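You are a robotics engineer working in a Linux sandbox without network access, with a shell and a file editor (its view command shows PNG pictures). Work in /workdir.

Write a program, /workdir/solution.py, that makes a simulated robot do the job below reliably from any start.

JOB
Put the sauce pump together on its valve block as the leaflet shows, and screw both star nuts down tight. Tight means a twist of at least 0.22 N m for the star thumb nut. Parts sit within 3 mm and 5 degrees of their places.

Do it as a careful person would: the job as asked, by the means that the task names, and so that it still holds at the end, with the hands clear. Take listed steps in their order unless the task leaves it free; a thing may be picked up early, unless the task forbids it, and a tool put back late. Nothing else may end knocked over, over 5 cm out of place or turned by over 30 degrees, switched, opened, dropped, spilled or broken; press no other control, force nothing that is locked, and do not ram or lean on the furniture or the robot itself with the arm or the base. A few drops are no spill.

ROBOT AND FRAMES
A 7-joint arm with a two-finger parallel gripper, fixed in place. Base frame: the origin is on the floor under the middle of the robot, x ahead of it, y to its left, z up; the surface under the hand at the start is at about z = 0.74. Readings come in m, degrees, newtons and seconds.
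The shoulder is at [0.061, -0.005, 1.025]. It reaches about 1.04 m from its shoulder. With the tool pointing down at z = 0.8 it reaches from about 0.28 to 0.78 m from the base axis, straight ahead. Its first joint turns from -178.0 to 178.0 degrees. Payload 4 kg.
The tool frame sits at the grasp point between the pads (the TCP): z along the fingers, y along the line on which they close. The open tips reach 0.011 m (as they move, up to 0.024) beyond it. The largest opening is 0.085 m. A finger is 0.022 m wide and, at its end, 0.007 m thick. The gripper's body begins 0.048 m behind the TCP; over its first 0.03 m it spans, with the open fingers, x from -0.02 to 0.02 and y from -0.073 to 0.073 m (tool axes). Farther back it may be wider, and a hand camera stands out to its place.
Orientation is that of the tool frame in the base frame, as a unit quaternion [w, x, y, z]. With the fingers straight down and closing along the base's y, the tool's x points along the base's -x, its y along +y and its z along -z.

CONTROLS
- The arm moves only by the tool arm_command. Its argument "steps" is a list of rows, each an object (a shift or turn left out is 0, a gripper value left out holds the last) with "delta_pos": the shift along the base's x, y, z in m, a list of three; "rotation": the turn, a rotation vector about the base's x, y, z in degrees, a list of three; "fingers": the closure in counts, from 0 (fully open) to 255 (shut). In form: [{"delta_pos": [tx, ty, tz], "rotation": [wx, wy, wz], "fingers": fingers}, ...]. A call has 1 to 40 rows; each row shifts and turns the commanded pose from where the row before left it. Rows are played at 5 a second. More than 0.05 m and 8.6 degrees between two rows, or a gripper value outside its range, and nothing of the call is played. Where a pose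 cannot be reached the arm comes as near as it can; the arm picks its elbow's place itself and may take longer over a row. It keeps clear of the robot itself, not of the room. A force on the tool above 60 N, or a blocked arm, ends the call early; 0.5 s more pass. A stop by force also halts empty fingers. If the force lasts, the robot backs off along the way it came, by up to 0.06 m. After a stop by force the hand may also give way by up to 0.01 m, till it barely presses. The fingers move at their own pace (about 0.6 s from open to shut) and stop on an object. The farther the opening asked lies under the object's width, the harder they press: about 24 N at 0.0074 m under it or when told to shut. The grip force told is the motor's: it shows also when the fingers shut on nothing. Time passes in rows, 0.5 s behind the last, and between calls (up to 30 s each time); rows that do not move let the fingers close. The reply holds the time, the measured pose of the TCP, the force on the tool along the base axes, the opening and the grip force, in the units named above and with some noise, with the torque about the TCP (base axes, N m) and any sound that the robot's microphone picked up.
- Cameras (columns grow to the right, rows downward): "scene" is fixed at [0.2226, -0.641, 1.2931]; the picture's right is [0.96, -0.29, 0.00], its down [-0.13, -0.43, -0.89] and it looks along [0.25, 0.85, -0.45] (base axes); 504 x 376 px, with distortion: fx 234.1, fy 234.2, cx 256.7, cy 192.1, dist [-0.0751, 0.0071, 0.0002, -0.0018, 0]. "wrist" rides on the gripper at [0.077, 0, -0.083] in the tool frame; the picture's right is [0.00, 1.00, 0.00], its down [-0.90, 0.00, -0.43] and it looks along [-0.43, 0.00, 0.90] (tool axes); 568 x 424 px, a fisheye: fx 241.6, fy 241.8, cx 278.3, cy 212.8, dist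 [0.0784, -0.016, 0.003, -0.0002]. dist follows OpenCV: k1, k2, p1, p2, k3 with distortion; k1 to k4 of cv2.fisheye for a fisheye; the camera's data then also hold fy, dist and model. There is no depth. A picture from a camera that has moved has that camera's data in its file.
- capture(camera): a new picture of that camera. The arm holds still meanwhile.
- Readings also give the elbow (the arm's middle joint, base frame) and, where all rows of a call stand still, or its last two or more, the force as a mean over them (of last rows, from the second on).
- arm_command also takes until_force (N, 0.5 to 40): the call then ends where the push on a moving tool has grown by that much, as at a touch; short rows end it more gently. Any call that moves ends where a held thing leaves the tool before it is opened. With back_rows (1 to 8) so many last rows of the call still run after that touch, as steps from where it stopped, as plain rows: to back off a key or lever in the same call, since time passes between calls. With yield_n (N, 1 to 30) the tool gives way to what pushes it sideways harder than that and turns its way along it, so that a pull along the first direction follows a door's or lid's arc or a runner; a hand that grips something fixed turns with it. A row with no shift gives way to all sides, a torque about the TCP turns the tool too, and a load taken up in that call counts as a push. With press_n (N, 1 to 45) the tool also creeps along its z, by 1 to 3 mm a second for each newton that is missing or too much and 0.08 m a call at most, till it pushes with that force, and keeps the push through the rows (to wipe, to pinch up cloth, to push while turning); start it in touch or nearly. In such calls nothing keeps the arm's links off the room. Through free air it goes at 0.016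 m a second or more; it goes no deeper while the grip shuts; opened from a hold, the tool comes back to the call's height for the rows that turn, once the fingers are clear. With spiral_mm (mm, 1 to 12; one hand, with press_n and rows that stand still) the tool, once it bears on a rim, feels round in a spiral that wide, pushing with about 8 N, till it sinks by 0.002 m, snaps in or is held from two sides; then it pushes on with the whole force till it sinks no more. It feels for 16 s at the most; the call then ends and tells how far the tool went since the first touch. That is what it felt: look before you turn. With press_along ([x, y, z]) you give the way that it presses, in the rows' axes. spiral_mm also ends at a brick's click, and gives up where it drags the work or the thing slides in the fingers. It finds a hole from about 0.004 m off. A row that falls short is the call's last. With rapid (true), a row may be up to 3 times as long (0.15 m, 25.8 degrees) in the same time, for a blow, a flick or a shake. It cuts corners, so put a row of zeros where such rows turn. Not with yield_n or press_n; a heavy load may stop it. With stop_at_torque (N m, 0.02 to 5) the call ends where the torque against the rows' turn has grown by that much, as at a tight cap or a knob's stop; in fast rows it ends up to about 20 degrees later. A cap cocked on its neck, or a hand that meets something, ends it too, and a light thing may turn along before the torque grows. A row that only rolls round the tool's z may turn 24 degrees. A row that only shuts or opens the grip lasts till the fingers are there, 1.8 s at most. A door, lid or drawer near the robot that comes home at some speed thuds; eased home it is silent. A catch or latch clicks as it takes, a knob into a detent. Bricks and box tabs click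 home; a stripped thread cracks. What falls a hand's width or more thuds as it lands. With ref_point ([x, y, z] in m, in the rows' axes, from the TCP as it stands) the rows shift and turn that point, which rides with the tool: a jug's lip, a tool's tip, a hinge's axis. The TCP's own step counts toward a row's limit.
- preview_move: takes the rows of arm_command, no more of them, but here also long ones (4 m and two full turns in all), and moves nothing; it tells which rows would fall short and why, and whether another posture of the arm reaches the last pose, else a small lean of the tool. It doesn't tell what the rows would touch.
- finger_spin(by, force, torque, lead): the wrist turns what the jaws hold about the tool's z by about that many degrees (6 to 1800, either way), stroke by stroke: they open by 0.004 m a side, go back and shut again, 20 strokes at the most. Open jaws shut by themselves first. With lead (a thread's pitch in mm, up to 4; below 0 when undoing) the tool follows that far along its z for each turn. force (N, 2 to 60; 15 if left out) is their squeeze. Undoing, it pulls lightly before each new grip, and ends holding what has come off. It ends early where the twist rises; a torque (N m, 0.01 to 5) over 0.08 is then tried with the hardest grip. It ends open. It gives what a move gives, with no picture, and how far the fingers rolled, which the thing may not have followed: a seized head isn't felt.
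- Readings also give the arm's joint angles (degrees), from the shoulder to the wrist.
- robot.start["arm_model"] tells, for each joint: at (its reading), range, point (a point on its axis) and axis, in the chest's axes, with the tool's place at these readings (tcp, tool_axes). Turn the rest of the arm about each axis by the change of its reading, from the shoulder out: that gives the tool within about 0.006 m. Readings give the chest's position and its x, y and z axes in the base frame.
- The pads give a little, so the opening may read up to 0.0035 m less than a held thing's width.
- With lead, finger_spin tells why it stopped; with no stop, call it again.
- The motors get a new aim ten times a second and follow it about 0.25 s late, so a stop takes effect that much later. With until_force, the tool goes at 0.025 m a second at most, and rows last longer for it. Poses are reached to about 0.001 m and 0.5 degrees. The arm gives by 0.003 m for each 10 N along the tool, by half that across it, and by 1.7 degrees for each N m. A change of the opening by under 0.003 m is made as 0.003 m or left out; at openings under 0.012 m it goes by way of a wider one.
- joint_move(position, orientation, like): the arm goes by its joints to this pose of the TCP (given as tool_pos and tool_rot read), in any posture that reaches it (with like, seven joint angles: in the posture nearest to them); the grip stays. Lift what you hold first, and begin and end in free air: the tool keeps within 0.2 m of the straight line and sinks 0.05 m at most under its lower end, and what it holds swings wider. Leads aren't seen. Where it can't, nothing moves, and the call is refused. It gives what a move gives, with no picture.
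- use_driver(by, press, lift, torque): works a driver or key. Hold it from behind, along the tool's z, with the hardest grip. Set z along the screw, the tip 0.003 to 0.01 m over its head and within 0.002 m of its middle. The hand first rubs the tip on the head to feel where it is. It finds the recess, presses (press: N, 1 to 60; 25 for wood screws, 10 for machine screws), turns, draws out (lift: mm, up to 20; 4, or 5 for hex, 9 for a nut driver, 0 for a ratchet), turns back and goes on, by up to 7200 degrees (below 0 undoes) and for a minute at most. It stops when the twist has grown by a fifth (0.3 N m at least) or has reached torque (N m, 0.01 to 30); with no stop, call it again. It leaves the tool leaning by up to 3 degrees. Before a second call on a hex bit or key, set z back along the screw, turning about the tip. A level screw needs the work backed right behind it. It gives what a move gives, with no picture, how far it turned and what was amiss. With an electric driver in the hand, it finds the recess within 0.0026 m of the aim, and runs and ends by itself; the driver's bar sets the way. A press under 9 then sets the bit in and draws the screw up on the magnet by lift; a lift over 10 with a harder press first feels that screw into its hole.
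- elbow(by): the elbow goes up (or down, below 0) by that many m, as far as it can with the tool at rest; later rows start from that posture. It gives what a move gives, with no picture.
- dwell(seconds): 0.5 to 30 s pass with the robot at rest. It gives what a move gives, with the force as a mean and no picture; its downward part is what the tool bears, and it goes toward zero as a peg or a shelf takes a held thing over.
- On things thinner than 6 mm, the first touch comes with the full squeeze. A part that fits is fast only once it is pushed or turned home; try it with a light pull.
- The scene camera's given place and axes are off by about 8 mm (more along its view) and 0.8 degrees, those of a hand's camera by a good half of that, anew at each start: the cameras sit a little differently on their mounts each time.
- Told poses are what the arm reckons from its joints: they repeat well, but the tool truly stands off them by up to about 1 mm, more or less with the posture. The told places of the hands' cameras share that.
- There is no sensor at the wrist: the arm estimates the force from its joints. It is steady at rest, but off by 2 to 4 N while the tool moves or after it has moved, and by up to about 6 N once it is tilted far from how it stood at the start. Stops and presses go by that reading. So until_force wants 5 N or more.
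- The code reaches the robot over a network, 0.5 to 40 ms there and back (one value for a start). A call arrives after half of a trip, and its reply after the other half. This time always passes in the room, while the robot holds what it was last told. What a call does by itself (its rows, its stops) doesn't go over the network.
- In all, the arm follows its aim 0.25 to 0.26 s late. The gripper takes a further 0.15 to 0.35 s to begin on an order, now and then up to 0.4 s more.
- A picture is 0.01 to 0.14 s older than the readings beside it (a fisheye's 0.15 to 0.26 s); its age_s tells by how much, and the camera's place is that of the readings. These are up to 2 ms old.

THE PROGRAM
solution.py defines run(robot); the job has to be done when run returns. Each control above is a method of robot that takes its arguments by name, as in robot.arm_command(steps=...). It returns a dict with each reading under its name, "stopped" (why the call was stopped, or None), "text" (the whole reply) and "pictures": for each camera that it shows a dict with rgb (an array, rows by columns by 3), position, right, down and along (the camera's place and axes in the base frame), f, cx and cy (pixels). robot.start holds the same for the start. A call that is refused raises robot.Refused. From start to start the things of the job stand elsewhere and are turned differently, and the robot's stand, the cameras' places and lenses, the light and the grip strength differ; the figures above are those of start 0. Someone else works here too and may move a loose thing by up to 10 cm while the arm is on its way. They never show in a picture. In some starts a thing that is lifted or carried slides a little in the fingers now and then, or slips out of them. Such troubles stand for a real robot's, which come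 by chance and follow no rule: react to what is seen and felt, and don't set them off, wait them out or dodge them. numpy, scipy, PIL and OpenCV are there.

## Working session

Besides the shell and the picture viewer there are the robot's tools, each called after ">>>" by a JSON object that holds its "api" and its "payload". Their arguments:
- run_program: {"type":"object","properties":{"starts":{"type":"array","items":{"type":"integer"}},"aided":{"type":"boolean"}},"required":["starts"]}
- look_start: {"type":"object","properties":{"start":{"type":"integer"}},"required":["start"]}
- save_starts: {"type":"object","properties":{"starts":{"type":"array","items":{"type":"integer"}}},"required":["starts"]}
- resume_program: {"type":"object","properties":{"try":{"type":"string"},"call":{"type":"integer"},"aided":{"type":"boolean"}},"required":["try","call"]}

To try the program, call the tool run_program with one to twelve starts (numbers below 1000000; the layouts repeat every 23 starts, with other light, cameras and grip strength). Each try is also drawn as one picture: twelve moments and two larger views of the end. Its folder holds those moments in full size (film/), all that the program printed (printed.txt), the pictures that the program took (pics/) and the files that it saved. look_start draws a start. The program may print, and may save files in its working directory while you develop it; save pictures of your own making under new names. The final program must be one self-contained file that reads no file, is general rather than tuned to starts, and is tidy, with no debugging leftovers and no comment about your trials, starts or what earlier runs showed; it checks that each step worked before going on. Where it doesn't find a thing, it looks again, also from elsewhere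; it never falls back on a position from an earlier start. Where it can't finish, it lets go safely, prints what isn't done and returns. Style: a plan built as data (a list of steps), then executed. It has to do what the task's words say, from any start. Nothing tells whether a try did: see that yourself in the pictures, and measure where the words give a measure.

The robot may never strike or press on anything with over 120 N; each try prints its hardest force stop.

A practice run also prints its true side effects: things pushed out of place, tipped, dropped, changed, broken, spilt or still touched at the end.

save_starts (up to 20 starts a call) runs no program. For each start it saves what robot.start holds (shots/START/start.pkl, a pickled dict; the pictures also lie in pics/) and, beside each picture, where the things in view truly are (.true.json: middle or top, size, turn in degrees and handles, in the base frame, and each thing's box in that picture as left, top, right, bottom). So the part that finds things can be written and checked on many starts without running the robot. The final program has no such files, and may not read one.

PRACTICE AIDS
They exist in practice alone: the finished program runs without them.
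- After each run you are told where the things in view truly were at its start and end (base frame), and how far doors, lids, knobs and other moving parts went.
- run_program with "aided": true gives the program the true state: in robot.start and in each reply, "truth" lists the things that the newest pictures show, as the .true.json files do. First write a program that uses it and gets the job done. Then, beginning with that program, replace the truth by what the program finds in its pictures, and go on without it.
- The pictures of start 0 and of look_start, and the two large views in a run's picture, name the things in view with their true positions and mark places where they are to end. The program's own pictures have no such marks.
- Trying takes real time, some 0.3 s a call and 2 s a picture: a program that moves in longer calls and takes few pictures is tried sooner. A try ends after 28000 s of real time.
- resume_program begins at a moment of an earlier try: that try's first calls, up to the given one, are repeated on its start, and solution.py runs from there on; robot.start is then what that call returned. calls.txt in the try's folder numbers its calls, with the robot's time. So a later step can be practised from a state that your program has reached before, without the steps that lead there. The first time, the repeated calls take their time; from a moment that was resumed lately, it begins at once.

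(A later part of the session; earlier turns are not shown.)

```bash
cd /workdir && cat src/h_grasp.py
```

```text
# ---------------------------------------------------------------- choosing grasps

FLIP = np.diag([1.0, -1.0, -1.0])


@dataclass
class Grasp:
    """A part as the hand takes it: the tool's pose, and the part's pose in the tool's frame."""
    part: Thing
    grip: Grip
    tool: Pose
    held: Pose
    cost: float
    opening: float = 0.0

    @property
    def kind(self):
        return self.part.kind

    @property
    def width(self):
        return self.grip.width * MM

    @property
    def release(self):
        """The opening at which the fingers are clear of the part."""
        return (self.width if self.kind.squeeze else 2 * self.kind.shape.reach) + 10 * MM

    def at(self, pose):
        """The part at that pose, shaped as it is between the fingers."""
        shape = self.kind.shape
        return Thing(self.kind, pose, form=None if self.kind.squeeze else Squashed(shape, self.width / shape.reach / 2))


@dataclass
class Placing:
    """Where a held part is to rest, and how far above that it has to be let go."""
    cost: float = math.inf
    goal: Pose = None
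    drop: float = 0.0


def crowding(tool, opening, relief):
    """0 where the hand has ample room, more as it gets tight, and infinite where it would touch."""
    tips, body = (tool.out(points) for points in hand_points(round(opening, 3)))
    for cost, margin in ((0, 6 * MM), (1.5, 4 * MM), (4, 2 * MM)):
        if relief.gap(tips, margin).min() > 0.8 * MM and relief.gap(body, 2 * margin).min() > 2 * margin:
            return cost
    return math.inf


def candidates(part):
    """Every grasp of the part that comes from above, whether there is room for it or not."""
    kind, axis = part.kind, Z if part.kind is BALL else part.pose.axis
    frame = part.pose.R
    if not kind.repeat:
        level = unit(np.cross(Z, axis)) if abs(axis[2]) < 0.999 else unit(np.cross(axis, X))
        frame = np.stack([np.cross(level, axis), level, axis], 1)
    leans = [turn(Y, lean) for lean in range(-56, 57, 8)]
    for grip in kind.grips:
        point = part.pose.p + frame @ grip.point * MM
        for spin, roll, aside in itertools.product(grip.spins, grip.rolls, {grip.aside, -grip.aside}):
            spun, rolled = frame @ turn(Z, spin), turn(X, roll)
            closing = spun @ Y
            down = -axis * np.sign(axis[2]) if abs(axis[2]) > 0.85 else unit(closing * closing[2] - Z)
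            for lean in leans if abs(closing[2]) < 0.65 else ():
                square = np.stack([np.cross(closing, down), closing, down], 1) @ lean
                slant = angle(square @ rolled @ Z, -Z)
                if slant > 58:
                    continue
                offset = np.array([aside, 0, grip.depth]) * MM - tip_depth(grip.width * MM) * Z
                held = Pose(point + square @ offset, square).inverse() @ Pose(part.pose.p, frame if kind.repeat else spun)
                if kind is BALL or (kind.reversible and held.axis[2] > 0):
                    held.R = FLIP if kind is BALL else held.R @ FLIP
                tool = Pose(point + square @ rolled @ offset, square @ rolled)
                yield Grasp(part, grip, tool, held, grip.cost + abs(roll) / 2 + (slant / 14)**1.5)


class Planner:
    """Weighs grasps and placings by the room round the hand and the ease of the arm's posture."""

    def __init__(self, arm, scene, part):
        self.arm, self.scene, self.part = arm, scene, part
        self.wrist = arm.chain.inverse([arm.aim])[0][0, 6]
        self.crowded, self.relief = scene.relief(), scene.relief(without=part)

    def strain(self, tools, rise):
        """How awkward each pose is for the arm, which has to rise straight up from it."""
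        chain = self.arm.chain
        q, room = chain.inverse(tools)
        room = np.minimum(room, chain.inverse([tool.shifted(rise * Z) for tool in tools])[1])
        joints = chain.forward(q)[2]
        forearm = joints[:, 3] + np.linspace(0, 1, 6)[:, None, None] * (joints[:, 5] - joints[:, 3])
        free = (room > 6) & (self.relief.gap(forearm, 0.05).min(0) > 0.05)
        return np.where(free, 4 * ramp(room, 30, 6)**2 + np.abs(q[:, 6] - self.wrist) / 150, math.inf)

    def placing(self, grasp, goals, drop, rise, opening):
        """The best of the goals for a part held like this."""
        tools, best = [goal @ grasp.held.inverse() for goal in goals], Placing()
        tips = hand_points(round(grasp.width, 3))[0]
        costs = self.strain(tools, rise)
        for k in np.argsort(costs):
            if costs[k] >= best.cost:
                break
            above = max(1 * MM - self.relief.gap(tools[k].out(tips), 6 * MM).min(), 0)
            if above <= drop + 0.5 * MM:
                tool = tools[k].shifted(above * Z)
                cost = costs[k] + max(crowding(tool, gape, self.relief) for gape in (grasp.width, opening))
                if cost < best.cost:
                    best = Placing(cost, goals[k], above)
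        return best

    def seating(self, grasp, seat):
        kind = grasp.kind
        if angle(grasp.held.axis, -Z) > kind.lean:
            return Placing()
        goals = [seat @ Pose(R=turn(Z, spin)) for spin in range(0, 360, 180 if kind is YOKE else 15)]
        return self.placing(grasp, goals, kind.drop * MM, (kind.drop + kind.lead_in + 15) * MM, grasp.release)

    @cached_property
    def spots(self):
        """Some bare places on the table within easy reach."""
        places = self.scene.plan.points(0)
        bare = self.scene.on_table(places, 0.03) & (self.relief.gap(places + MM * Z, 2 * MM) > 0)
        room = cv2.distanceTransform(np.uint8(bare), cv2.DIST_L2, 5) * self.scene.plan.cell
        reach = np.linalg.norm((places - self.arm.chain.shoulder)[..., :2], axis=2)
        merit = np.minimum(room, 0.09) - 0.03 * np.linalg.norm(places - self.scene.block.pose.p, axis=2)
        return self.scene.plan.peaks(np.where((room > 0.035) & (abs(reach - 0.48) < 0.15), merit, -1), 0.04, -0.5)[:4]

    def can_be_stood_up(self, lying):
        """Whether the hand could later take a part that lies like this at a slant."""
        down, level = -unit(lying.axis + 0.9 * Z), np.cross(Z, lying.axis)
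        tool = Pose(lying.p - 0.035 * down, np.stack([np.cross(level, down), level, down], 1))
        return self.strain([tool], 0.045)[0] < 4 and crowding(tool, 0.05, self.relief) == 0

    def staging(self, grasp, upright):
        """The best way to set the part down on the table, upright or on its side."""
        back = -grasp.held.R[2]
        up = Z if upright else unit(back * [1, 1, 0])
        if angle(up, back) > 58 or (not upright and grasp.kind not in (CYLINDER, PISTON, NUT)):
            return Placing()
        goals = []
        for yaw in range(0, 360, 30):
            R = turn(Z, yaw) @ swing(up, Z)
            specks = grasp.kind.shape.specks @ R.T
            rests = self.spots - Z * specks[:, 2].min()
            goals += [Pose(p, R) for p in rests if self.relief.gap(p + specks, 12 * MM).min() > -MM]
        if not upright:
            goals = [goal for goal in goals if self.can_be_stood_up(goal)] or goals
        return self.placing(grasp, goals, 1.5 * MM, 0.04, grasp.opening) if goals else Placing()

    def room_to_take(self, grasp):
        """How tight it is for the fingers to come down round the part and close; sets the opening for that."""
        best, swept = math.inf, crowding(grasp.tool, grasp.width, self.relief)
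        for extra in (0, 8, 16, 26):
            opening = min(grasp.release + extra * MM, Arm.WIDEST)
            if swept < best:
                swept = max(swept, crowding(grasp.tool, opening, self.relief))
                cost = max(swept, crowding(grasp.tool, opening, self.crowded))
                if cost < best:
                    best, grasp.opening = cost, opening
        return best

    def grasp(self, seat):
        """The best grasp: one that takes the part to its seat, or else to a better place on the table."""
        grasps, best, least = list(candidates(self.part)), None, math.inf
        costs = np.array([grasp.cost for grasp in grasps]) + self.strain([grasp.tool for grasp in grasps], 0.045)
        onward = {}
        for k in np.argsort(costs):
            grasp = grasps[k]
            if costs[k] >= least:
                break
            key = (id(grasp.grip), *np.round(grasp.held.p / MM), *np.round(grasp.held.axis * 50))
            if costs[k] + onward.get(key, 0) >= least:
                continue
            eye = grasp.tool.out(self.arm.mount.told.p) + 0.04 * Z
            grasp.cost = costs[k] + self.room_to_take(grasp) + 2 * self.scene.block.hides(self.part.pose.p, eye)
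            if grasp.cost < least and key not in onward:
                onward[key] = self.seating(grasp, seat).cost
                for upright, extra in ((True, 12), (False, 30)):
                    if onward[key] > extra:
                        onward[key] = min(onward[key], extra + self.staging(grasp, upright).cost)
            grasp.cost += onward.get(key, 0)
            if grasp.cost < least:
                best, least = grasp, grasp.cost
        return best
```

```bash
cd /workdir && cat src/i_job.py
```

```text
# ---------------------------------------------------------------- the work

def note(*words):  # DEV
    print('%6.1f' % NOW[0].reply['time_s'], *words)  # DEV
NOW = [None]  # DEV
def mm(v): return (np.asarray(v) * 1000).round(1)  # DEV
def tw(t): return '%.1f %.1f %.1f/%.1f %.1f %.1f |' % (*mm(t[:3]), *np.degrees(t[3:]))  # DEV
def true(kind, pose, R=np.eye(3)):  # DEV
    T = [t for t in getattr(NOW[0], 'truth', None) or [] if t['name'] == kind.name]  # DEV
    if not T: return ''  # DEV
    t = min(T, key=lambda t: np.linalg.norm(t['centre'] - pose.p))  # DEV
    return 'TRUE %.1f %.1f %.1f tilt %s (%.0f)' % (*mm((t['centre'] - pose.p) @ R), t.get('tilt'), angle(pose.axis, Z))  # DEV


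class Fitter:
    """Finds, fetches and fits the parts."""

    def __init__(self, robot):
        self.arm = Arm(robot)
        self.scene = self.grasp = None
        NOW[0] = self.arm  # DEV

    # ---- moving

    def headroom(self):
        """A function that tells how far the tool, with what it holds, could safely sink from a pose on the way."""
        if not self.scene:
            return lambda pose: pose.p[2] - TABLE - 0.3
        points = np.vstack(hand_points(round(self.arm.opening, 3)))[::2]
        if self.grasp:
            points = np.vstack([points, self.grasp.held.out(self.grasp.kind.shape.specks)])
        relief = self.scene.relief(without=self.grasp and self.grasp.part)

        def room(pose):
            placed = pose.out(points)
            return min(relief.gap(placed, 0.025).min() - 0.02, placed[:, 2].min() - TABLE - 0.105)
        return room

    def move(self, poses, opening=None, **options):
        """Runs through the poses and makes sure that a held part is still there; False if stopped early."""
        arrived = self.arm.play(poses, opening, **options)
        if not arrived: note('   stop', 'lag %.1f' % (self.arm.lag() * 1000), (self.arm.stopped or '')[:200], self.arm.reply['ft_force'])  # DEV
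        if self.grasp and (self.arm.opening < self.grasp.width - 5 * MM or 'left' in (self.arm.stopped or '')):
            self.lose_part()
        return arrived

    def lose_part(self):
        part, self.grasp = self.grasp.part, None
        self.scene.parts.remove(part)
        raise Trouble(f'the {part.kind.name} left the fingers')

    def travel(self, goal, opening=None):
        """Goes over everything to the goal and comes to rest there."""
        arm, headroom = self.arm, self.headroom()
        if self.move(arm.route(goal, headroom) + [goal] * 2, opening):
            return
        if arm.stopped and 'force' in arm.stopped:
            raise Trouble('the hand met something on its way')
        start, end = (arm.chain.within_reach(Pose([*pose.p[:2], TABLE + 0.37], pose.R)) for pose in (arm.pose, goal))
        note('   repose', arm.joints, arm.chain.inverse([goal])[0][0].round())  # DEV
        self.move(between(arm.aim, start))
        arm.repose(end)
        if not self.move(arm.route(goal, headroom) + [goal] * 2):
            raise Trouble('the arm did not reach its goal')

    def lower(self, goal):
        """Goes slowly to the goal, or to a touch on the way; tells how far above the goal the tool is."""
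        self.move(between(self.arm.aim, goal, 4 * MM), until_force=6)
        return self.arm.pose.p[2] - goal.p[2]

    def let_go(self, opening):
        """Opens the fingers and lifts them over the top of the part."""
        top = (self.arm.pose @ self.grasp.held).out(self.grasp.kind.shape.specks)[:, 2].max()
        self.grasp = None
        self.arm.grip(opening)
        self.rise(top + 0.02)

    def rise(self, height):
        """Lifts the hand straight up until the fingertips are at that height."""
        lowest = self.arm.aim.out(hand_points(round(self.arm.opening, 3))[0])[:, 2].min()
        goal = self.arm.aim.shifted(max(height - lowest, 0) * Z)
        poses = [self.arm.chain.within_reach(pose) for pose in between(self.arm.aim, goal, 0.02)]
        self.move(poses + poses[-1:] * 2)

    # ---- looking

    def look(self, pose, opening=None):
        self.travel(pose, opening)
        return self.arm.picture()

    def vantage(self, pose):
        """The pose, raised and tilted as needed for a look from there."""
        return self.arm.chain.within_reach(pose.shifted(max(-self.headroom()(pose), 0) * Z))

    def sweep(self):
        """Pictures of the whole table, from two arcs round the shoulder."""
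        chain, stations = self.arm.chain, []
        for arc, (radius, side, lean, pitch) in enumerate([(0.68, 90, 15, 20), (0.38, -90, 0, 30)]):
            for bearing in range(-120, 121, pitch):
                out = turn(Z, bearing) @ X
                R = turn(np.cross(out, Z), lean) @ pointing_down(bearing + side)
                stations.append((arc, bearing, Pose([*(chain.shoulder + radius * out)[:2], TABLE + 0.3], R)))
        views, last = [self.arm.picture()], (0, -180)
        table = np.float32(self.scene.outline if self.scene else [self.arm.pose.p[:2]])
        while True:
            green = cv2.erode(np.uint8(views[-1].tints['green'] > 0.5), np.ones((5, 5)))
            seen = views[-1].onto(np.argwhere(green[::4, ::4])[:, ::-1] * 4, TABLE)[:, :2]
            table = cv2.convexHull(np.float32(np.vstack([table, seen[np.linalg.norm(seen, axis=1) < 1.1]])))[:, 0]
            due = [station for station in stations if cv2.pointPolygonTest(table, station[2].p[:2].tolist(), True) > -0.06]
            if not due:
                return views
            last = min(due, key=lambda station: (station[0] != last[0], abs(station[1] - last[1])))
            stations.remove(last)
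            views.append(self.look(last[2], Arm.WIDEST))

    def survey(self):
        """Finds everything on the table afresh."""
        views = self.sweep()
        if self.scene:
            self.scene.parts = [part for part in self.scene.parts if part.seated]
            self.scene.find_fixtures(views)
        else:
            self.scene = Scene(views, self.arm.mount)
            block = self.scene.block.pose
            out = heading(self.arm.chain.outward(block.p))
            close = [self.look(Pose(block.out(np.array([x, 0, 0.19])), pointing_down(out + side)))
                     for x, side in ((-0.03, -120), (0.03, -40), (-0.03, 40), (0.03, 120))]
            note('before', tw(self.arm.mount.error.twist_from(Pose())), mm(block.p), heading(block.R[:, 0]))  # DEV
            self.scene.calibrate(views + close)
            views += close
            note('after ', tw(self.arm.mount.error.twist_from(Pose())), mm(self.scene.block.pose.p), heading(self.scene.block.pose.R[:, 0]))  # DEV
        self.scene.complete(views)
        note('survey', ' '.join('%s %.2f' % (p.kind.name.split()[-1], p.score) for p in self.scene.loose()))  # DEV

    def look_round(self, place):
        """Looks at a place from three sides and brings the list of the parts there up to date."""
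        scene, out = self.scene, self.arm.chain.outward(place)
        sides = (-100, 0, 100) if self.arm.joints[6] > 0 else (100, 0, -100)
        views = [self.look(self.vantage(Pose([*place[:2], TABLE], pointing_down(heading(out) + side))), Arm.WIDEST)
                 for side in sides]
        for part in scene.loose(near=place):
            found = scene.shows(part, views)
            if found and found.score < 0.45:
                scene.parts.remove(part)
        scene.complete(views, place)
        note('round', mm(place), ' '.join('%s %.2f tilt %.0f' % (p.kind.name.split()[-1], p.score, angle(p.pose.axis, Z)) for p in scene.loose(near=place)))  # DEV

    def watch(self, part, view):
        """Updates the part from a new view; Trouble if it or a neighbour is no longer where it was."""
        for other in self.scene.loose(near=part.pose.p, within=0.1):
            found = self.scene.shows(other, [view])
            if found and (other is part or found.score < 0.5): note('   watch', other.kind.name, other is part, '%.2f (%.2f)' % (found.score, other.score), tw(found.pose.twist_from(other.pose)), true(other.kind, found.pose))  # DEV
            if found and found.score < (0.5 if other is part else 0.25) * other.score:
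                self.scene.parts.remove(other)
                raise Trouble(f'the {other.kind.name} is no longer where it was')
            if found and other is part:
                part.pose, part.views = found.pose, found.views

    # ---- fetching

    def choose(self, kind, seat):
        """The best grasp of any loose part of the kind."""
        if not self.scene.loose([kind]):
            self.survey()
        for part in self.scene.loose([kind]):
            if part.score < 0.5 and part in self.scene.parts:
                self.look_round(part.pose.p)
        parts = sorted(self.scene.loose([kind]), key=lambda part: part.kind is not BALL and abs(part.pose.axis[2]) < 0.9)
        grasps = []
        for part in parts:
            if not grasps or abs(part.pose.axis[2]) > 0.9:
                grasps += filter(None, [Planner(self.arm, self.scene, part).grasp(seat)])
        if not grasps:
            raise Trouble(f'no {kind.name} was found that the hand could take')
        return min(grasps, key=lambda grasp: grasp.cost)

    def fetch(self, kind, seat):
        """Closes in on a part while watching it, and takes it."""
        arm, grasp = self.arm, self.choose(kind, seat)
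        part = grasp.part
        stand = self.vantage(grasp.tool.shifted(-0.1 * grasp.tool.axis))
        for _ in range(5):
            note('grasp', kind.name, mm(part.pose.p), 'tilt %.0f cost %.1f slant %.0f grip %d open %.0f' % (angle(part.pose.axis, Z), grasp.cost, angle(grasp.tool.axis, -Z), kind.grips.index(grasp.grip), grasp.opening * 1000))  # DEV
            self.watch(part, self.look(stand, grasp.opening))
            grasp = Planner(arm, self.scene, part).grasp(seat)
            if not grasp:
                raise Trouble(f'there is no room to take the {kind.name}')
            lowest = grasp.tool.out(hand_points(round(grasp.opening, 3))[0])[:, 2].min()
            stand = grasp.tool.shifted(max(part.skin[:, 2].max() + 0.012 - lowest, 0.03) * Z)
            if np.linalg.norm(stand.p - arm.aim.p) < 8 * MM and np.linalg.norm(stand.twist_from(arm.aim)[3:]) < 0.3:
                break
        else:
            raise Trouble(f'the {kind.name} did not stay in place')
        self.move(between(arm.aim, stand), grasp.opening)
        if self.lower(grasp.tool.nudged(arm.trim()).shifted(-grasp.grip.sink * MM * Z)) > (2.5 + grasp.grip.sink) * MM:
            raise Trouble(f'the fingers met something on the way to the {kind.name}')
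        arm.grip(grasp.width - kind.squeeze * MM)
        note('   closed %.1f' % (arm.opening * 1000), arm.squeeze, 'off', tw(arm.pose.twist_from(grasp.tool)))  # DEV
        if not -5 * MM < arm.opening - grasp.width < 5.5 * MM:
            self.scene.parts.remove(part)
            raise Trouble(f'the fingers did not close on the {kind.name}')
        view = arm.picture()
        seen = grasp.at(view.tool @ grasp.held.shifted(view.tool.into(grasp.tool.p) * [1, 0, 1]))
        fit([seen], [latitude((1, 0.5, 0.25), (kind.roll, 0.5, 5 if kind is NUT else 0.5), view.tool.R)], [view], (2, 1.5, 1, 1))
        note('   taken %.2f' % agreement(seen, [view])[0][0], tw((view.tool.inverse() @ seen.pose).twist_from(grasp.held)), true(kind, seen.pose, view.tool.R))  # DEV
        grasp.held, self.grasp = view.tool.inverse() @ seen.pose, grasp
        lifted = arm.aim.shifted(0.03 * Z)
        self.move(between(arm.aim, lifted, 0.01) + [lifted] * 2)
        self.check_hold(arm.picture())

    def check_hold(self, view):
        """Follows the part if it has sunk or turned between the pads; tells whether it has by much."""
        grasp, tool = self.grasp, view.tool
        start, down = tool @ grasp.held, unit(tool.R[2] * [-1, 0, -1])
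        across = np.cross(Y, down)
        falling = tool.R @ np.stack([across, Y, down], 1)
        found = []
        for tilts, sideways, leeway in (((0,), (0,), 0.3), (range(-48, 49, 4), range(-12, 13, 2), 3)):
            steps = np.array([(x, 0, z) for x in sideways for z in range(-6 if leeway > 1 else 0, 21)]) * MM
            tries = []
            for tilt in (0,) if grasp.kind is BALL else tilts:
                pose = tool @ Pose(0.015 * Z, turn(Y, tilt)) @ Pose(-0.015 * Z) @ grasp.held
                scores = agreement(grasp.at(pose), [view], (), steps @ falling.T)[0] - np.abs(steps) @ [10, 0, 8]
                tries.append((scores.max() - abs(tilt) / 400, pose.shifted(falling @ steps[scores.argmax()])))
            seen = grasp.at(max(tries, key=lambda entry: entry[0])[1])
            fit([seen], [latitude((leeway / 3, 0.1, 1), (grasp.kind.roll, leeway, 0.3), falling)], [view], (2, 1.5, 1, 1))
            self.scene.judge(seen, [view], ())
            found.append(seen)
        note('   hold', *['%.2f %s' % (t.score, tw((tool.inverse() @ t.pose).twist_from(grasp.held))) for t in found], true(grasp.kind, start, tool.R))  # DEV
        seen = found[1] if found[1].score > found[0].score + 0.15 else found[0]
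        held = tool.inverse() @ seen.pose
        if not grasp.kind.squeeze and (seen.score < 0.3 or held.p[2] > tip_depth(grasp.width) + 2 * MM):
            self.lose_part()
        if seen.score < 0.2:
            return False
        grasp.held = Pose(held.p, FLIP) if grasp.kind is BALL else held
        return np.abs(seen.pose.out(grasp.kind.shape.specks) - start.out(grasp.kind.shape.specks)).max() > 3 * MM

    # ---- putting down and putting in

    def set_aside(self):
        """Sets the held part down on a bare place, upright if the hand can."""
        part = self.grasp.part
        for _ in range(3):
            planner = Planner(self.arm, self.scene, part)
            placing = planner.staging(self.grasp, True)
            placing = placing if placing.goal else planner.staging(self.grasp, False)
            if not placing.goal:
                raise Trouble(f'there is no place to set the {part.kind.name} down')
            note('aside', part.kind.name, mm(placing.goal.p), 'tilt %.0f' % angle(placing.goal.axis, Z))  # DEV
            if not self.check_hold(self.look(placing.goal.shifted(0.035 * Z) @ self.grasp.held.inverse())):
                break
        tool = placing.goal @ self.grasp.held.inverse()
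        self.move(between(self.arm.aim, tool.shifted(0.015 * Z)))
        left = self.lower(tool.nudged(self.arm.trim()).shifted(-3 * MM * Z))
        note('   down', tw(self.arm.pose.twist_from(tool)))  # DEV
        self.let_go(self.grasp.opening)
        part.pose, part.views = placing.goal, ()
        if placing.goal.axis[2] < 0.9:
            self.scene.parts.remove(part)
            self.look_round(part.pose.p)

    def locate_seat(self, goal, view):
        """The goal, corrected by where this view shows the block or the cylinder that a piston goes into."""
        scene, held = self.scene, self.grasp.at(view.tool @ self.grasp.held)
        mates = [part for part in scene.parts if part.seated and part.kind is CYLINDER and held.kind is PISTON
                 and np.linalg.norm((part.pose.p - goal.p)[:2]) < 0.01]
        others = [held] + [thing for thing in scene.things if thing is not self.grasp.part]
        block = Thing(BLOCK, scene.block.pose)
        fit([block], [latitude((0.5, 0.5, 0.5), (0.1, 0.1, 0.1))], [view], (1.5, 1, 1), others[:1] + others[2:])
        note('   block', tw(block.pose.twist_from(scene.block.pose)), '%.2f %.0f' % (agreement(block, [view], others[:1] + others[2:])[0][0], agreement(block, [view], others[:1] + others[2:])[1]))  # DEV
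        seen = block.pose @ scene.block.pose.inverse() @ goal
        for mate in mates:
            cylinder = Thing(CYLINDER, mate.pose)
            fit([cylinder], [latitude((0.4, 0.4, 0.2), (0.1, 0.1, 0.1))], [view], (1.5, 1, 1), [held, block])
            note('   mate', mm(mate.pose.p - goal.p), tw(cylinder.pose.twist_from(mate.pose)))  # DEV
            seen.p[:2] = cylinder.pose.out(0.035 * Z)[:2]
        return Pose(seen.p, turn(Z, math.degrees(seen.twist_from(goal)[5])) @ goal.R)

    def push_home(self, tool):
        """Lowers the held part until the tool is at that pose, feeling round if it catches; tells whether it got there."""
        arm, kind = self.arm, self.grasp.kind
        self.move(between(arm.aim, tool.shifted((kind.lead_in + 15) * MM * Z)))
        for height in (9, 3) if kind.lead_in else ():
            self.move(between(arm.aim, tool.nudged(arm.trim()).shifted((kind.lead_in + height) * MM * Z), 3 * MM))
            note('   trim', tw(arm.trim()), 'off', tw(arm.pose.twist_from(tool.shifted((kind.lead_in + height) * MM * Z))))  # DEV
        past = kind.press * MM
        self.lower(tool.nudged(arm.trim()).shifted(-past * Z))
        left = arm.pose.p[2] - tool.p[2]
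        note('   left', tw(arm.pose.twist_from(tool)), arm.reply['ft_force'], arm.reply['wrist_torque'])  # DEV
        for _ in range(2):
            if left > 2.5 * MM and kind.lead_in:
                self.move([arm.aim] * 2, press_n=8, press_along=[0, 0, -1], spiral_mm=3)
                note('   spiral', tw(arm.pose.twist_from(tool)), arm.stopped)  # DEV
                arm.aim = arm.pose
                left = self.lower(Pose([*arm.aim.p[:2], tool.p[2] - past], arm.aim.R)) - past
                note('   left %.1f' % (left * 1000))  # DEV
        return left < 2.5 * MM

    def put_in(self, seat):
        """Takes the held part to its seat; None if it is held too badly for that, else the seated part."""
        grasp, kind = self.grasp, self.grasp.kind
        for _ in range(4):
            placing = Planner(self.arm, self.scene, grasp.part).seating(grasp, seat)
            if not placing.goal:
                return None
            over = (placing.drop + (kind.lead_in + 15) * MM) * Z
            aside = -0.08 * self.arm.chain.outward(seat.p) if kind is YOKE else 0
            note('seat', kind.name, 'cost %.1f drop %.1f' % (placing.cost, placing.drop * 1000))  # DEV
            view = self.look(placing.goal.shifted(over + aside) @ grasp.held.inverse())
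            if self.check_hold(view):
                continue
            goal = self.locate_seat(placing.goal, view)
            if self.push_home(goal.shifted(placing.drop * Z) @ grasp.held.inverse()):
                grasp.part.pose, grasp.part.views, grasp.part.seated = placing.goal.shifted(0), (), True
                return grasp.part
            self.move(between(self.arm.aim, self.arm.aim.shifted(0.012 * Z)))
        return None

    def sighting(self, part, views):
        """The part as the views show it close to its seat, scored by its outline."""
        others = [thing for thing in self.scene.things if thing is not part]
        seen = Thing(part.kind, part.pose)
        if part.kind is NUT:
            turned = [Thing(NUT, part.pose @ Pose(R=turn(Z, spin))) for spin in range(0, 60, 6)]
            seen = max(turned, key=lambda nut: agreement(nut, views, others)[0][0])
        leeway = ((0.2, 0.2, 3), (0.2, 0.2, 5)) if part.kind is NUT else ((1.5, 1.5, 0.3), (0.3, 0.3, 0.5))
        fit([seen], [latitude(*leeway)], views, (2.5, 2, 1.5, 1), others)
        if part.kind is PISTON:
            seen.score = agreement(seen, views, others)[0][0]
        else:
            self.scene.judge(seen, views, others)
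        note('   sighting %.2f %.0f' % (seen.score, agreement(seen, views, others)[1]), tw(seen.pose.twist_from(part.pose)), true(part.kind, part.pose))  # DEV
        return seen

    def confirm(self, part):
        """Checks by a picture that the part sits in its place."""
        seen = self.sighting(part, [self.arm.picture()])
        if part.kind is CYLINDER:
            part.pose = Pose([*seen.pose.out(0.035 * Z)[:2], part.pose.p[2]], part.pose.R)

    def spin(self, nut, degrees):
        """Turns the nut on by that much or till it is tight, and lifts the hand; tells whether it is tight."""
        arm, grip, tight = self.arm, NUT.grips[0], False
        reach = tip_depth(grip.width * MM) + (grip.point[2] - grip.depth) * MM
        while degrees > 10 and not tight:
            if not self.grasp:
                self.lower(Pose(nut.pose.p + reach * Z, pointing_down(heading(arm.aim.R[:, 0]))).nudged(arm.trim()))
            self.grasp = None
            arm.call('finger_spin', by=min(degrees, 1800), force=15, torque=TIGHT, lead=PITCH)
            arm.aim, rolled, tight = arm.pose, arm.reply['fingers rolled'], 'twist' in (arm.stopped or '')
            degrees -= max(rolled, 10)
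            nut.pose.p[2] = max(nut.pose.p[2] - rolled / 360 * PITCH * MM, TABLE + NUT_DOWN * MM)
            note('   spin', rolled, arm.stopped, mm(arm.pose.p - nut.pose.p - reach * Z), arm.joints[6], 'open %.0f' % (arm.opening * 1000))  # DEV
        self.rise(nut.pose.p[2] + 0.03)
        return tight

    def run_down(self, nut):
        """Screws the nut on till it almost bears: tightened alone, it would tip the yoke."""
        self.spin(nut, 360 * ((nut.pose.p[2] - TABLE) / MM - NUT_DOWN - 0.7) / PITCH)
        self.confirm(nut)

    def tighten(self, x):
        """Twists the nut on that stud tight."""
        place = self.scene.block.pose.out(x * MM * X)
        nut = min((part for part in self.scene.parts if part.kind is NUT), key=lambda part: np.linalg.norm(part.pose.p - place))
        if np.linalg.norm((self.arm.aim.p - place)[:2]) > 0.01:
            side = heading(self.arm.chain.outward(place)) - 60
            self.travel(Pose(nut.pose.p + 0.055 * Z, pointing_down(side)), 0.048)
        if not self.spin(nut, 2500):
            raise Trouble('the nut did not get tight')
        self.confirm(nut)

    def recover(self):
        """Lifts the hand clear after a trouble, and looks what lies below it."""
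        arm = self.arm
        if self.grasp:
            return self.rise(TABLE + 0.12)
        if self.scene:
            arm.grip(min(arm.opening + 0.012, Arm.WIDEST))
            place = arm.pose.p
            self.rise(max(TABLE + 0.11, place[2]))
            self.look_round(place)

    def fit_part(self, kind, x):
        """Brings one part of the kind to its seat, x mm along the block."""
        seat = self.scene.block.pose @ Pose(np.array([x, 0, kind.seat]) * MM)
        for _ in range(5):
            if not self.grasp:
                self.fetch(kind, seat)
            part = self.put_in(seat)
            if part:
                if kind is NUT:
                    return self.run_down(part)
                self.let_go(self.grasp.release)
                return self.confirm(part)
            self.set_aside()
        raise Trouble(f'the {kind.name} would not go into its place')


@dataclass
class Step:
    what: str
    action: callable
    arguments: tuple = ()


PLAN = [Step('find the block and the parts', Fitter.survey)] + [
    Step(f'fit the {kind.name} {x} mm from the middle of the block', Fitter.fit_part, (kind, x))
    for kind, places in ((BALL, CENTRES), (RING, CENTRES), (CYLINDER, CENTRES), (PISTON, CENTRES),
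                         (YOKE, (0,)), (NUT, STUDS))
    for x in places] + [
    Step(f'tighten the nut at {x} mm', Fitter.tighten, (x,)) for x in STUDS[::-1] * 2]


def carry_out(fitter, step, attempts=6):
    """Does the step, trying again after troubles; tells whether it is done."""
    for attempt in range(attempts):
        try:
            if attempt:
                fitter.recover()
            step.action(fitter, *step.arguments)
            return True
        except Trouble as trouble:
            print(f'{step.what}: {trouble}')
    return False


def run(robot):
    fitter = Fitter(robot)
    for number, step in enumerate(PLAN):
        if not carry_out(fitter, step):
            print('Not done:', '; '.join(step.what for step in PLAN[number:]))
            return
    print('The pump is put together and both nuts are tight.')
```

```bash
cd /workdir && cat dev/wrap.py dev/build.sh dev/lib.py dev/sumlog.py dev/crops.py dev/sub.py dev/test_find.py dev/test_plan.py dev/trace.py; ls runs | tail -20; ls runs/013_start30 | head -20
```

```text
# ---- development wrapper (not part of the final program)
import pickle as _pickle, sys as _sys, time as _time, traceback as _tb
class _Recorder:
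    def __init__(s, robot):
        s._r = robot; s.start = robot.start; s.Refused = robot.Refused; s._f = open('rec.pkl', 'wb'); s.n = 0; s.t0 = _time.time(); s.spent = {}
        s._save('start', {}, robot.start)
    def _save(s, name, kw, rep):
        rep = dict(rep)
        if rep.get('pictures'):
            rep['pictures'] = {k: {**v, 'rgb': cv2.imencode('.png', v['rgb'])[1]} for k, v in rep['pictures'].items() if k == 'wrist'}
        _pickle.dump((name, kw, rep), s._f); s._f.flush()
    def __getattr__(s, name):
        def call(**kw):
            t = _time.time(); s.n += 1
            try: rep = getattr(s._r, name)(**kw)
            except s.Refused as e:
                s._save(name, kw, {'refused': str(e)}); raise
            s.spent[name] = s.spent.get(name, 0) + _time.time() - t
            s._save(name, kw, rep)
            if rep.get('time_s', 0) > 1700: raise RuntimeError('dev time cap')
            return rep
        return call
_run = run
def run(robot):
    global REC
    out = _sys.stdout; _sys.stdout = open('log.txt', 'w', buffering=1)
    np.set_printoptions(suppress=True, precision=4, linewidth=200)
    REC = _Recorder(robot)
    try: _run(REC)
    except Exception:
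        print(_tb.format_exc()); print('CRASH', _tb.format_exc()[-300:], file=out)
    print('real %.0f cpu %.0f' % (_time.time() - REC.t0, _time.process_time()), {k: round(v) for k, v in REC.spent.items()}, 't0 %.0f' % REC.t0)
    _sys.stdout.close(); _sys.stdout = out
#!/bin/bash
cd /workdir; cat src/*.py "$@" dev/wrap.py > solution.py; python3 -m pyflakes solution.py 2>/dev/null | head; python3 -c "import ast;ast.parse(open('solution.py').read())"
import glob, pickle, sys, os, time, json
_src = ''.join(open(f).read() for f in sorted(glob.glob('/workdir/src/*.py')))
open('/tmp/_all.py','w').write(_src)
exec(compile(_src, '/tmp/_all.py', 'exec'))
np.set_printoptions(suppress=True, precision=4, linewidth=200)
def load(f): return pickle.load(open(f, 'rb'))
def montage(ims, out, cols=2, scale=1.0):
    ims=[cv2.resize(i,None,fx=scale,fy=scale,interpolation=cv2.INTER_CUBIC) if scale!=1 else i for i in ims]
    h=max(i.shape[0] for i in ims); w=max(i.shape[1] for i in ims)
    rows=(len(ims)+cols-1)//cols
    M=np.zeros((rows*h,cols*w,3),np.uint8)
    for k,i in enumerate(ims): M[(k//cols)*h:(k//cols)*h+i.shape[0],(k%cols)*w:(k%cols)*w+i.shape[1]]=i
    cv2.imwrite(out,M[:,:,::-1])
def records(d):
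    out=[]
    with open(d+'/rec.pkl','rb') as f:
        while True:
            try: r=pickle.load(f)
            except Exception: break
            for p in (r[2].get('pictures') or {}).values():
                if p['rgb'].ndim<3: p['rgb']=cv2.imdecode(p['rgb'],cv2.IMREAD_UNCHANGED)
            out.append(r)
    return out
def rpose(rep):
    w,x,y,z=rep['tool_rot']; return Pose(rep['tool_pos'],Rotation.from_quat([x,y,z,w]).as_matrix())
def recviews(d,mount=None):
    V=[]
    for name,kw,rep in records(d):
        mount=mount or Mount(rpose(rep).inverse()@told_pose(rep['pictures']['wrist']))
        if 'tool_rot' in rep: last=rep
        if rep.get('pictures') and 'wrist' in rep['pictures']:
            v=View(rep['pictures']['wrist'],mount,rpose(last),last['opening']); v.truth=rep.get('truth'); V.append(v)
    return V
def surveydir(s): return glob.glob('/workdir/runs/00[789]_start%d'%s)[0]
def alltruth(V):
    T={}
    for v in V:
        for t in v.truth or []: T[(t['name'],tuple(t['centre']))]=t
    return list(T.values())
def draw(v,things,scale=2,crop=None,color=(255,0,255)):
    im=cv2.resize(v.rgb,None,fx=scale,fy=scale,interpolation=cv2.INTER_CUBIC)
    for t in things:
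        for p in visible_edges(t,v,things)[1]: cv2.circle(im,tuple(np.round(((p+.5)*scale-.5)*8).astype(int)),6,color,-1,cv2.LINE_AA,3)
    if crop is not None:
        c=v.project(np.array(crop[0],float)); r=crop[1]
        x,y=[int(np.clip(c[k]-r[k],0,v.size[k]-2*r[k])*scale) for k in (0,1)]
        im=im[y:y+int(2*r[1]*scale),x:x+int(2*r[0]*scale)]
    return im
KINDS={k.name:k for k in (BLOCK,SEAL_BOARD,PISTON_BOARD,LEAFLET)+PARTS}
def cached_scene(s,parts=True):
    V=recviews(surveydir(s)); e,o,T=load('/workdir/dev/scenes/%d.pkl'%s); m=V[0].mount; m.error=Pose(*e)
    sc=Scene.__new__(Scene); sc.mount=m; sc.outline=o; T=[Thing(KINDS[n],Pose(p,R)) for n,p,R in T]
    low,high=o.min(0),o.max(0); sc.plan,sc.fine=Grid(low-.03,high+.03,4*MM),Grid(low-.3,high+.3,2*MM)
    sc.block,sc.fixtures,sc.parts=T[0],T[:4],T[4:] if parts else []; sc.ground=Relief(sc.fine,sc.fixtures)
    return sc,V
import re
def run_views(d):
    """time-stamped views of a run, with its calibrated mount"""
    V=[];mount=None
    for name,kw,rep in records(d):
        mount=mount or Mount(rpose(rep).inverse()@told_pose(rep['pictures']['wrist']))
        if 'tool_rot' in rep: last=rep
        if name=='capture':
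            v=View(rep['pictures']['wrist'],mount,rpose(last),last['opening']); v.t=last['time_s']; v.truth=rep.get('truth'); v.opening=last['opening']; V.append(v)
    l=[l for l in open(d+'/log.txt') if ' after ' in l][0]; n=[float(x) for x in re.findall(r'-?\d+\.?\d*',l)]
    mount.error=Pose().nudged(np.r_[np.array(n[1:4])*MM,np.radians(n[4:7])])
    for v in V: v.block=Pose(np.array(n[7:10])*MM,turn(Z,n[10]))
    return V
def at(V,t): return min(V,key=lambda v:abs(v.t-t))
# sumlog.py RUNGLOB : compact summary of the logs
import sys,glob,re,numpy as np,collections
S=collections.defaultdict(list)
for d in sorted(glob.glob('/workdir/runs/'+sys.argv[1])):
    kind=''; out=[]
    for l in open(d+'/log.txt'):
        l=l.rstrip(); w=l.split()
        if not w: continue
        if len(w)>2 and w[1] in('grasp','seat','aside'): kind=[k for k in('ball','ring','cylinder','piston','yoke','nut') if k in l][0]
        if not re.match(r' *\d+\.\d ',l):
            if not l.startswith('real'): out.append(re.sub(r' mm from the middle of the block','',l)[:130])
            else: out.append(' '.join(w[:4]))
            continue
        m=re.search(r'TRUE (\S+) (\S+) (\S+) tilt (\d+) \((\d+)\)',l); T=np.array(m.groups(),float) if m else None
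        if w[1]=='hold':
            n=[float(x) for x in re.findall(r'-?\d+\.\d+',l)]; S['hold '+kind].append(n[1])
            if (T is not None and (np.abs(T[:3]).max()>2.4 or (kind!='ball' and abs(T[3]-T[4])>3))) or max(map(abs,n[2:5]))>1.5 or n[8]>n[1]+0.12: out.append(kind+l[:150])
        if w[1]=='sighting':
            S['sight '+kind].append(float(w[2]))
            if float(w[2])<0.45 or (T is not None and np.abs(T[:3]).max()>2.6): out.append(kind+l[:150])
        if w[1]=='left' and '/' in l and kind not in('ball','ring'):
            z=float(w[4].split('/')[0]); S['left '+kind].append(z)
            if z>1.8: out.append(kind+l[:60])
        if w[1] in('spiral','repose','aside'): out.append(kind+l[:80])
        if w[1]=='stop' and 'as much as was asked' not in l: out.append(kind+l[:150])
    print('==',d.split('/')[-1]); last=None
    for o in out[:int(sys.argv[2]) if len(sys.argv)>2 else 14]+out[-2:][max(0,2-(len(out)-(int(sys.argv[2]) if len(sys.argv)>2 else 14))):]:
        if o!=last: print('  ',re.sub(' +',' ',o))
        last=o
print('; '.join('%s %.2f/%.2f/%.2f'%(k,min(v),np.median(v),max(v)) for k,v in sorted(S.items())))
# crops.py RUNDIR out x0 y0 x1 y1 scale cols t...   pictures taken at these times
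exec(open('/workdir/dev/lib.py').read())
d,out=sys.argv[1:3]; x0,y0,x1,y1=map(int,sys.argv[3:7]); sc=float(sys.argv[7]); cols=int(sys.argv[8]); ts=list(map(float,sys.argv[9:]))
P=[];t=0
for name,kw,rep in records(d):
    t=rep.get('time_s',t) if 'tool_rot' in rep else t
    if name=='capture': P.append((t,rep['pictures']['wrist']['rgb']))
ims=[]
for t in ts:
    tt,im=min(P,key=lambda p:abs(p[0]-t)); im=cv2.resize(im[y0:y1,x0:x1],None,fx=sc,fy=sc,interpolation=cv2.INTER_CUBIC)
    cv2.putText(im,'%.1f'%tt,(4,14),0,0.5,(255,255,0),1); ims.append(im)
montage(ims,out,cols)
def sub(f,*pairs):
    f='/workdir/src/'+f if '/' not in f else f
    s=open(f).read()
    for a,b in pairs:
        assert s.count(a)==1,(f,s.count(a),a); s=s.replace(a,b)
    open(f,'w').write(s)
def between_(f,a,b,new):
    f='/workdir/src/'+f if '/' not in f else f
    s=open(f).read(); i=s.index(a); j=s.index(b,i) if b else len(s)
    open(f,'w').write(s[:i]+new+s[j:])
exec(open('/workdir/dev/lib.py').read())
cv2.setNumThreads(1)
for s in map(int,sys.argv[1:]):
    t0=time.time()
    V=recviews(surveydir(s)); m=V[0].mount; T=alltruth(V)
    sc=Scene(V,m); t1=time.time(); line=''
    L=[t for t in T if t['name']=='leaflet']
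    le=min([np.linalg.norm(t['centre'][:2]-sc.fixtures[3].pose.p[:2]) for t in L]+[9])*1000
    bad=''
    for kind in PARTS:
        F=sc.find(kind,V,kind.count); sc.parts+=F
        tt=[t for t in T if t['name']==kind.name]; E=[]
        for f in F:
            t=min(tt,key=lambda t:np.linalg.norm(t['centre']-f.pose.p)); e=(f.pose.p-t['centre'])*1000; dt=angle(f.pose.axis,Z)-t['tilt']
            E.append(np.linalg.norm(e))
            if E[-1]>4 or (abs(dt)>4 and kind is not BALL): bad+='\n     %s at %s err %s tilt %.0f vs %d score %.2f'%(kind.name,f.pose.p.round(3),e.round(1),angle(f.pose.axis,Z),t['tilt'],f.score)
        if len(F)<kind.count: bad+='\n     MISSING '+kind.name
        line+=' %s %.2f'%(kind.name.split()[-1][:3],min([f.score for f in F]+[9]))
    print(s,'leaf %.2f %.0fmm'%(sc.fixtures[3].score,le),line,'%.0f+%.0fs'%(t1-t0,time.time()-t1),bad,flush=True)
    pickle.dump(((m.error.p,m.error.R),sc.outline,[(t.kind.name,t.pose.p,t.pose.R) for t in sc.things]),open('/workdir/dev/scenes/%d.pkl'%s,'wb'))
exec(open('/workdir/dev/lib.py').read())
cv2.setNumThreads(1)
class R:
    def __init__(s,st): s.start=st
SEQ=[(k,x) for k in (BALL,RING,CYLINDER,PISTON) for x in CENTRES]+[(YOKE,0)]+[(NUT,x) for x in STUDS]
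for s in map(int,sys.argv[1:]):
    sc,V=cached_scene(s); arm=Arm(R(records(surveydir(s))[0][2])); out=''; t0=time.time()
    for kind,x in SEQ:
        seat=sc.block.pose@Pose([x*MM,0,kind.seat*MM])
        for it in range(4):
            loose=[p for p in sc.parts if p.kind is kind and not p.seated]
            G=[(Planner(arm,sc,p),p) for p in loose]; G=[(pl.grasp(seat),pl) for pl,p in G]
            ok=[g for g in G if g[0]]
            if not ok:
                p=loose[0]; out+='\n   NONE %s %s tilt %.0f'%(kind.name,p.pose.p.round(3),angle(p.pose.axis,Z)); p.pose=seat; p.seated=True; break
            g,pl=min(ok,key=lambda g:g[0].cost); p=g.part; pc=pl.seating(g,seat)
            r=np.hypot(*(p.pose.p-arm.chain.shoulder)[:2])
            d='%s r%.2f tilt%.0f cost %.1f slant %.0f grip %d open %.0f crowd %.1f'%(kind.name.split()[-1],r,angle(p.pose.axis,Z),g.cost,angle(g.tool.axis,-Z),kind.grips.index(g.grip),g.opening*1000,pl.room_to_take(g))
            if pc.goal is not None:
                if g.cost>6 or it: out+='\n   '+d+' seat %.1f'%pc.cost
                p.pose=pc.goal; p.seated=True; break
            pc=pl.staging(g,True); up=True
            if pc.goal is None: pc=pl.staging(g,False); up=False
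            out+='\n   '+d+' STAGE %s %.1f at %s'%(up,pc.cost,pc.goal.p.round(2)); p.pose=pc.goal
            if not up and kind is PISTON:
                R_=turn(np.cross(Z,p.pose.axis),9)@p.pose.R; p.pose=Pose(sc.ground.lowered(p.pose.p[None],p.shape.specks@R_.T)[0],R_)
    print(s,s%23,'%.0fs'%(time.time()-t0),out,flush=True)
exec(open('/workdir/dev/lib.py').read())
d=sys.argv[1]; t0,t1=map(float,sys.argv[2:4])
Rr=records(d); aim=rpose(Rr[0][2]); t=0
for n,(name,kw,rep) in enumerate(Rr[1:],1):
    if name=='arm_command':
        a0=aim
        for r in kw['steps']: aim=aim.nudged(np.r_[r.get('delta_pos',[0,0,0]),np.radians(r.get('rotation',[0,0,0]))])
    if 'tool_rot' in rep:
        t=rep['time_s']; p=rpose(rep); e=p.twist_from(aim)
        if t0<=t<=t1: print(n,'%.1f'%t,name,len(kw.get('steps',[])),{k:v for k,v in kw.items() if k!='steps'},[r['fingers'] for r in kw.get('steps',[]) if 'fingers' in r],'p',(p.p*1000).round(1),'err',(e[:3]*1000).round(1),np.degrees(e[3:]).round(2),'F',rep['ft_force'],'o',rep['opening'],(rep['stopped'] or '')[:int(sys.argv[4]) if len(sys.argv)>4 else 60])
        if rep['stopped'] or name!='arm_command': aim=p
    elif t0<=t<=t1: print(n,name,rep.get('refused',''))
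009_start42
009_start44
009_start45
010_start23
011_start23
011_start24
011_start25
011_start26
012_start23
012_start24
012_start25
012_start26
013_start23
013_start24
013_start26
013_start27
013_start28
013_start29
013_start30
013_start31
calls.txt
film
film.png
log.txt
pics
printed.txt
rec.pkl
solution.py
```

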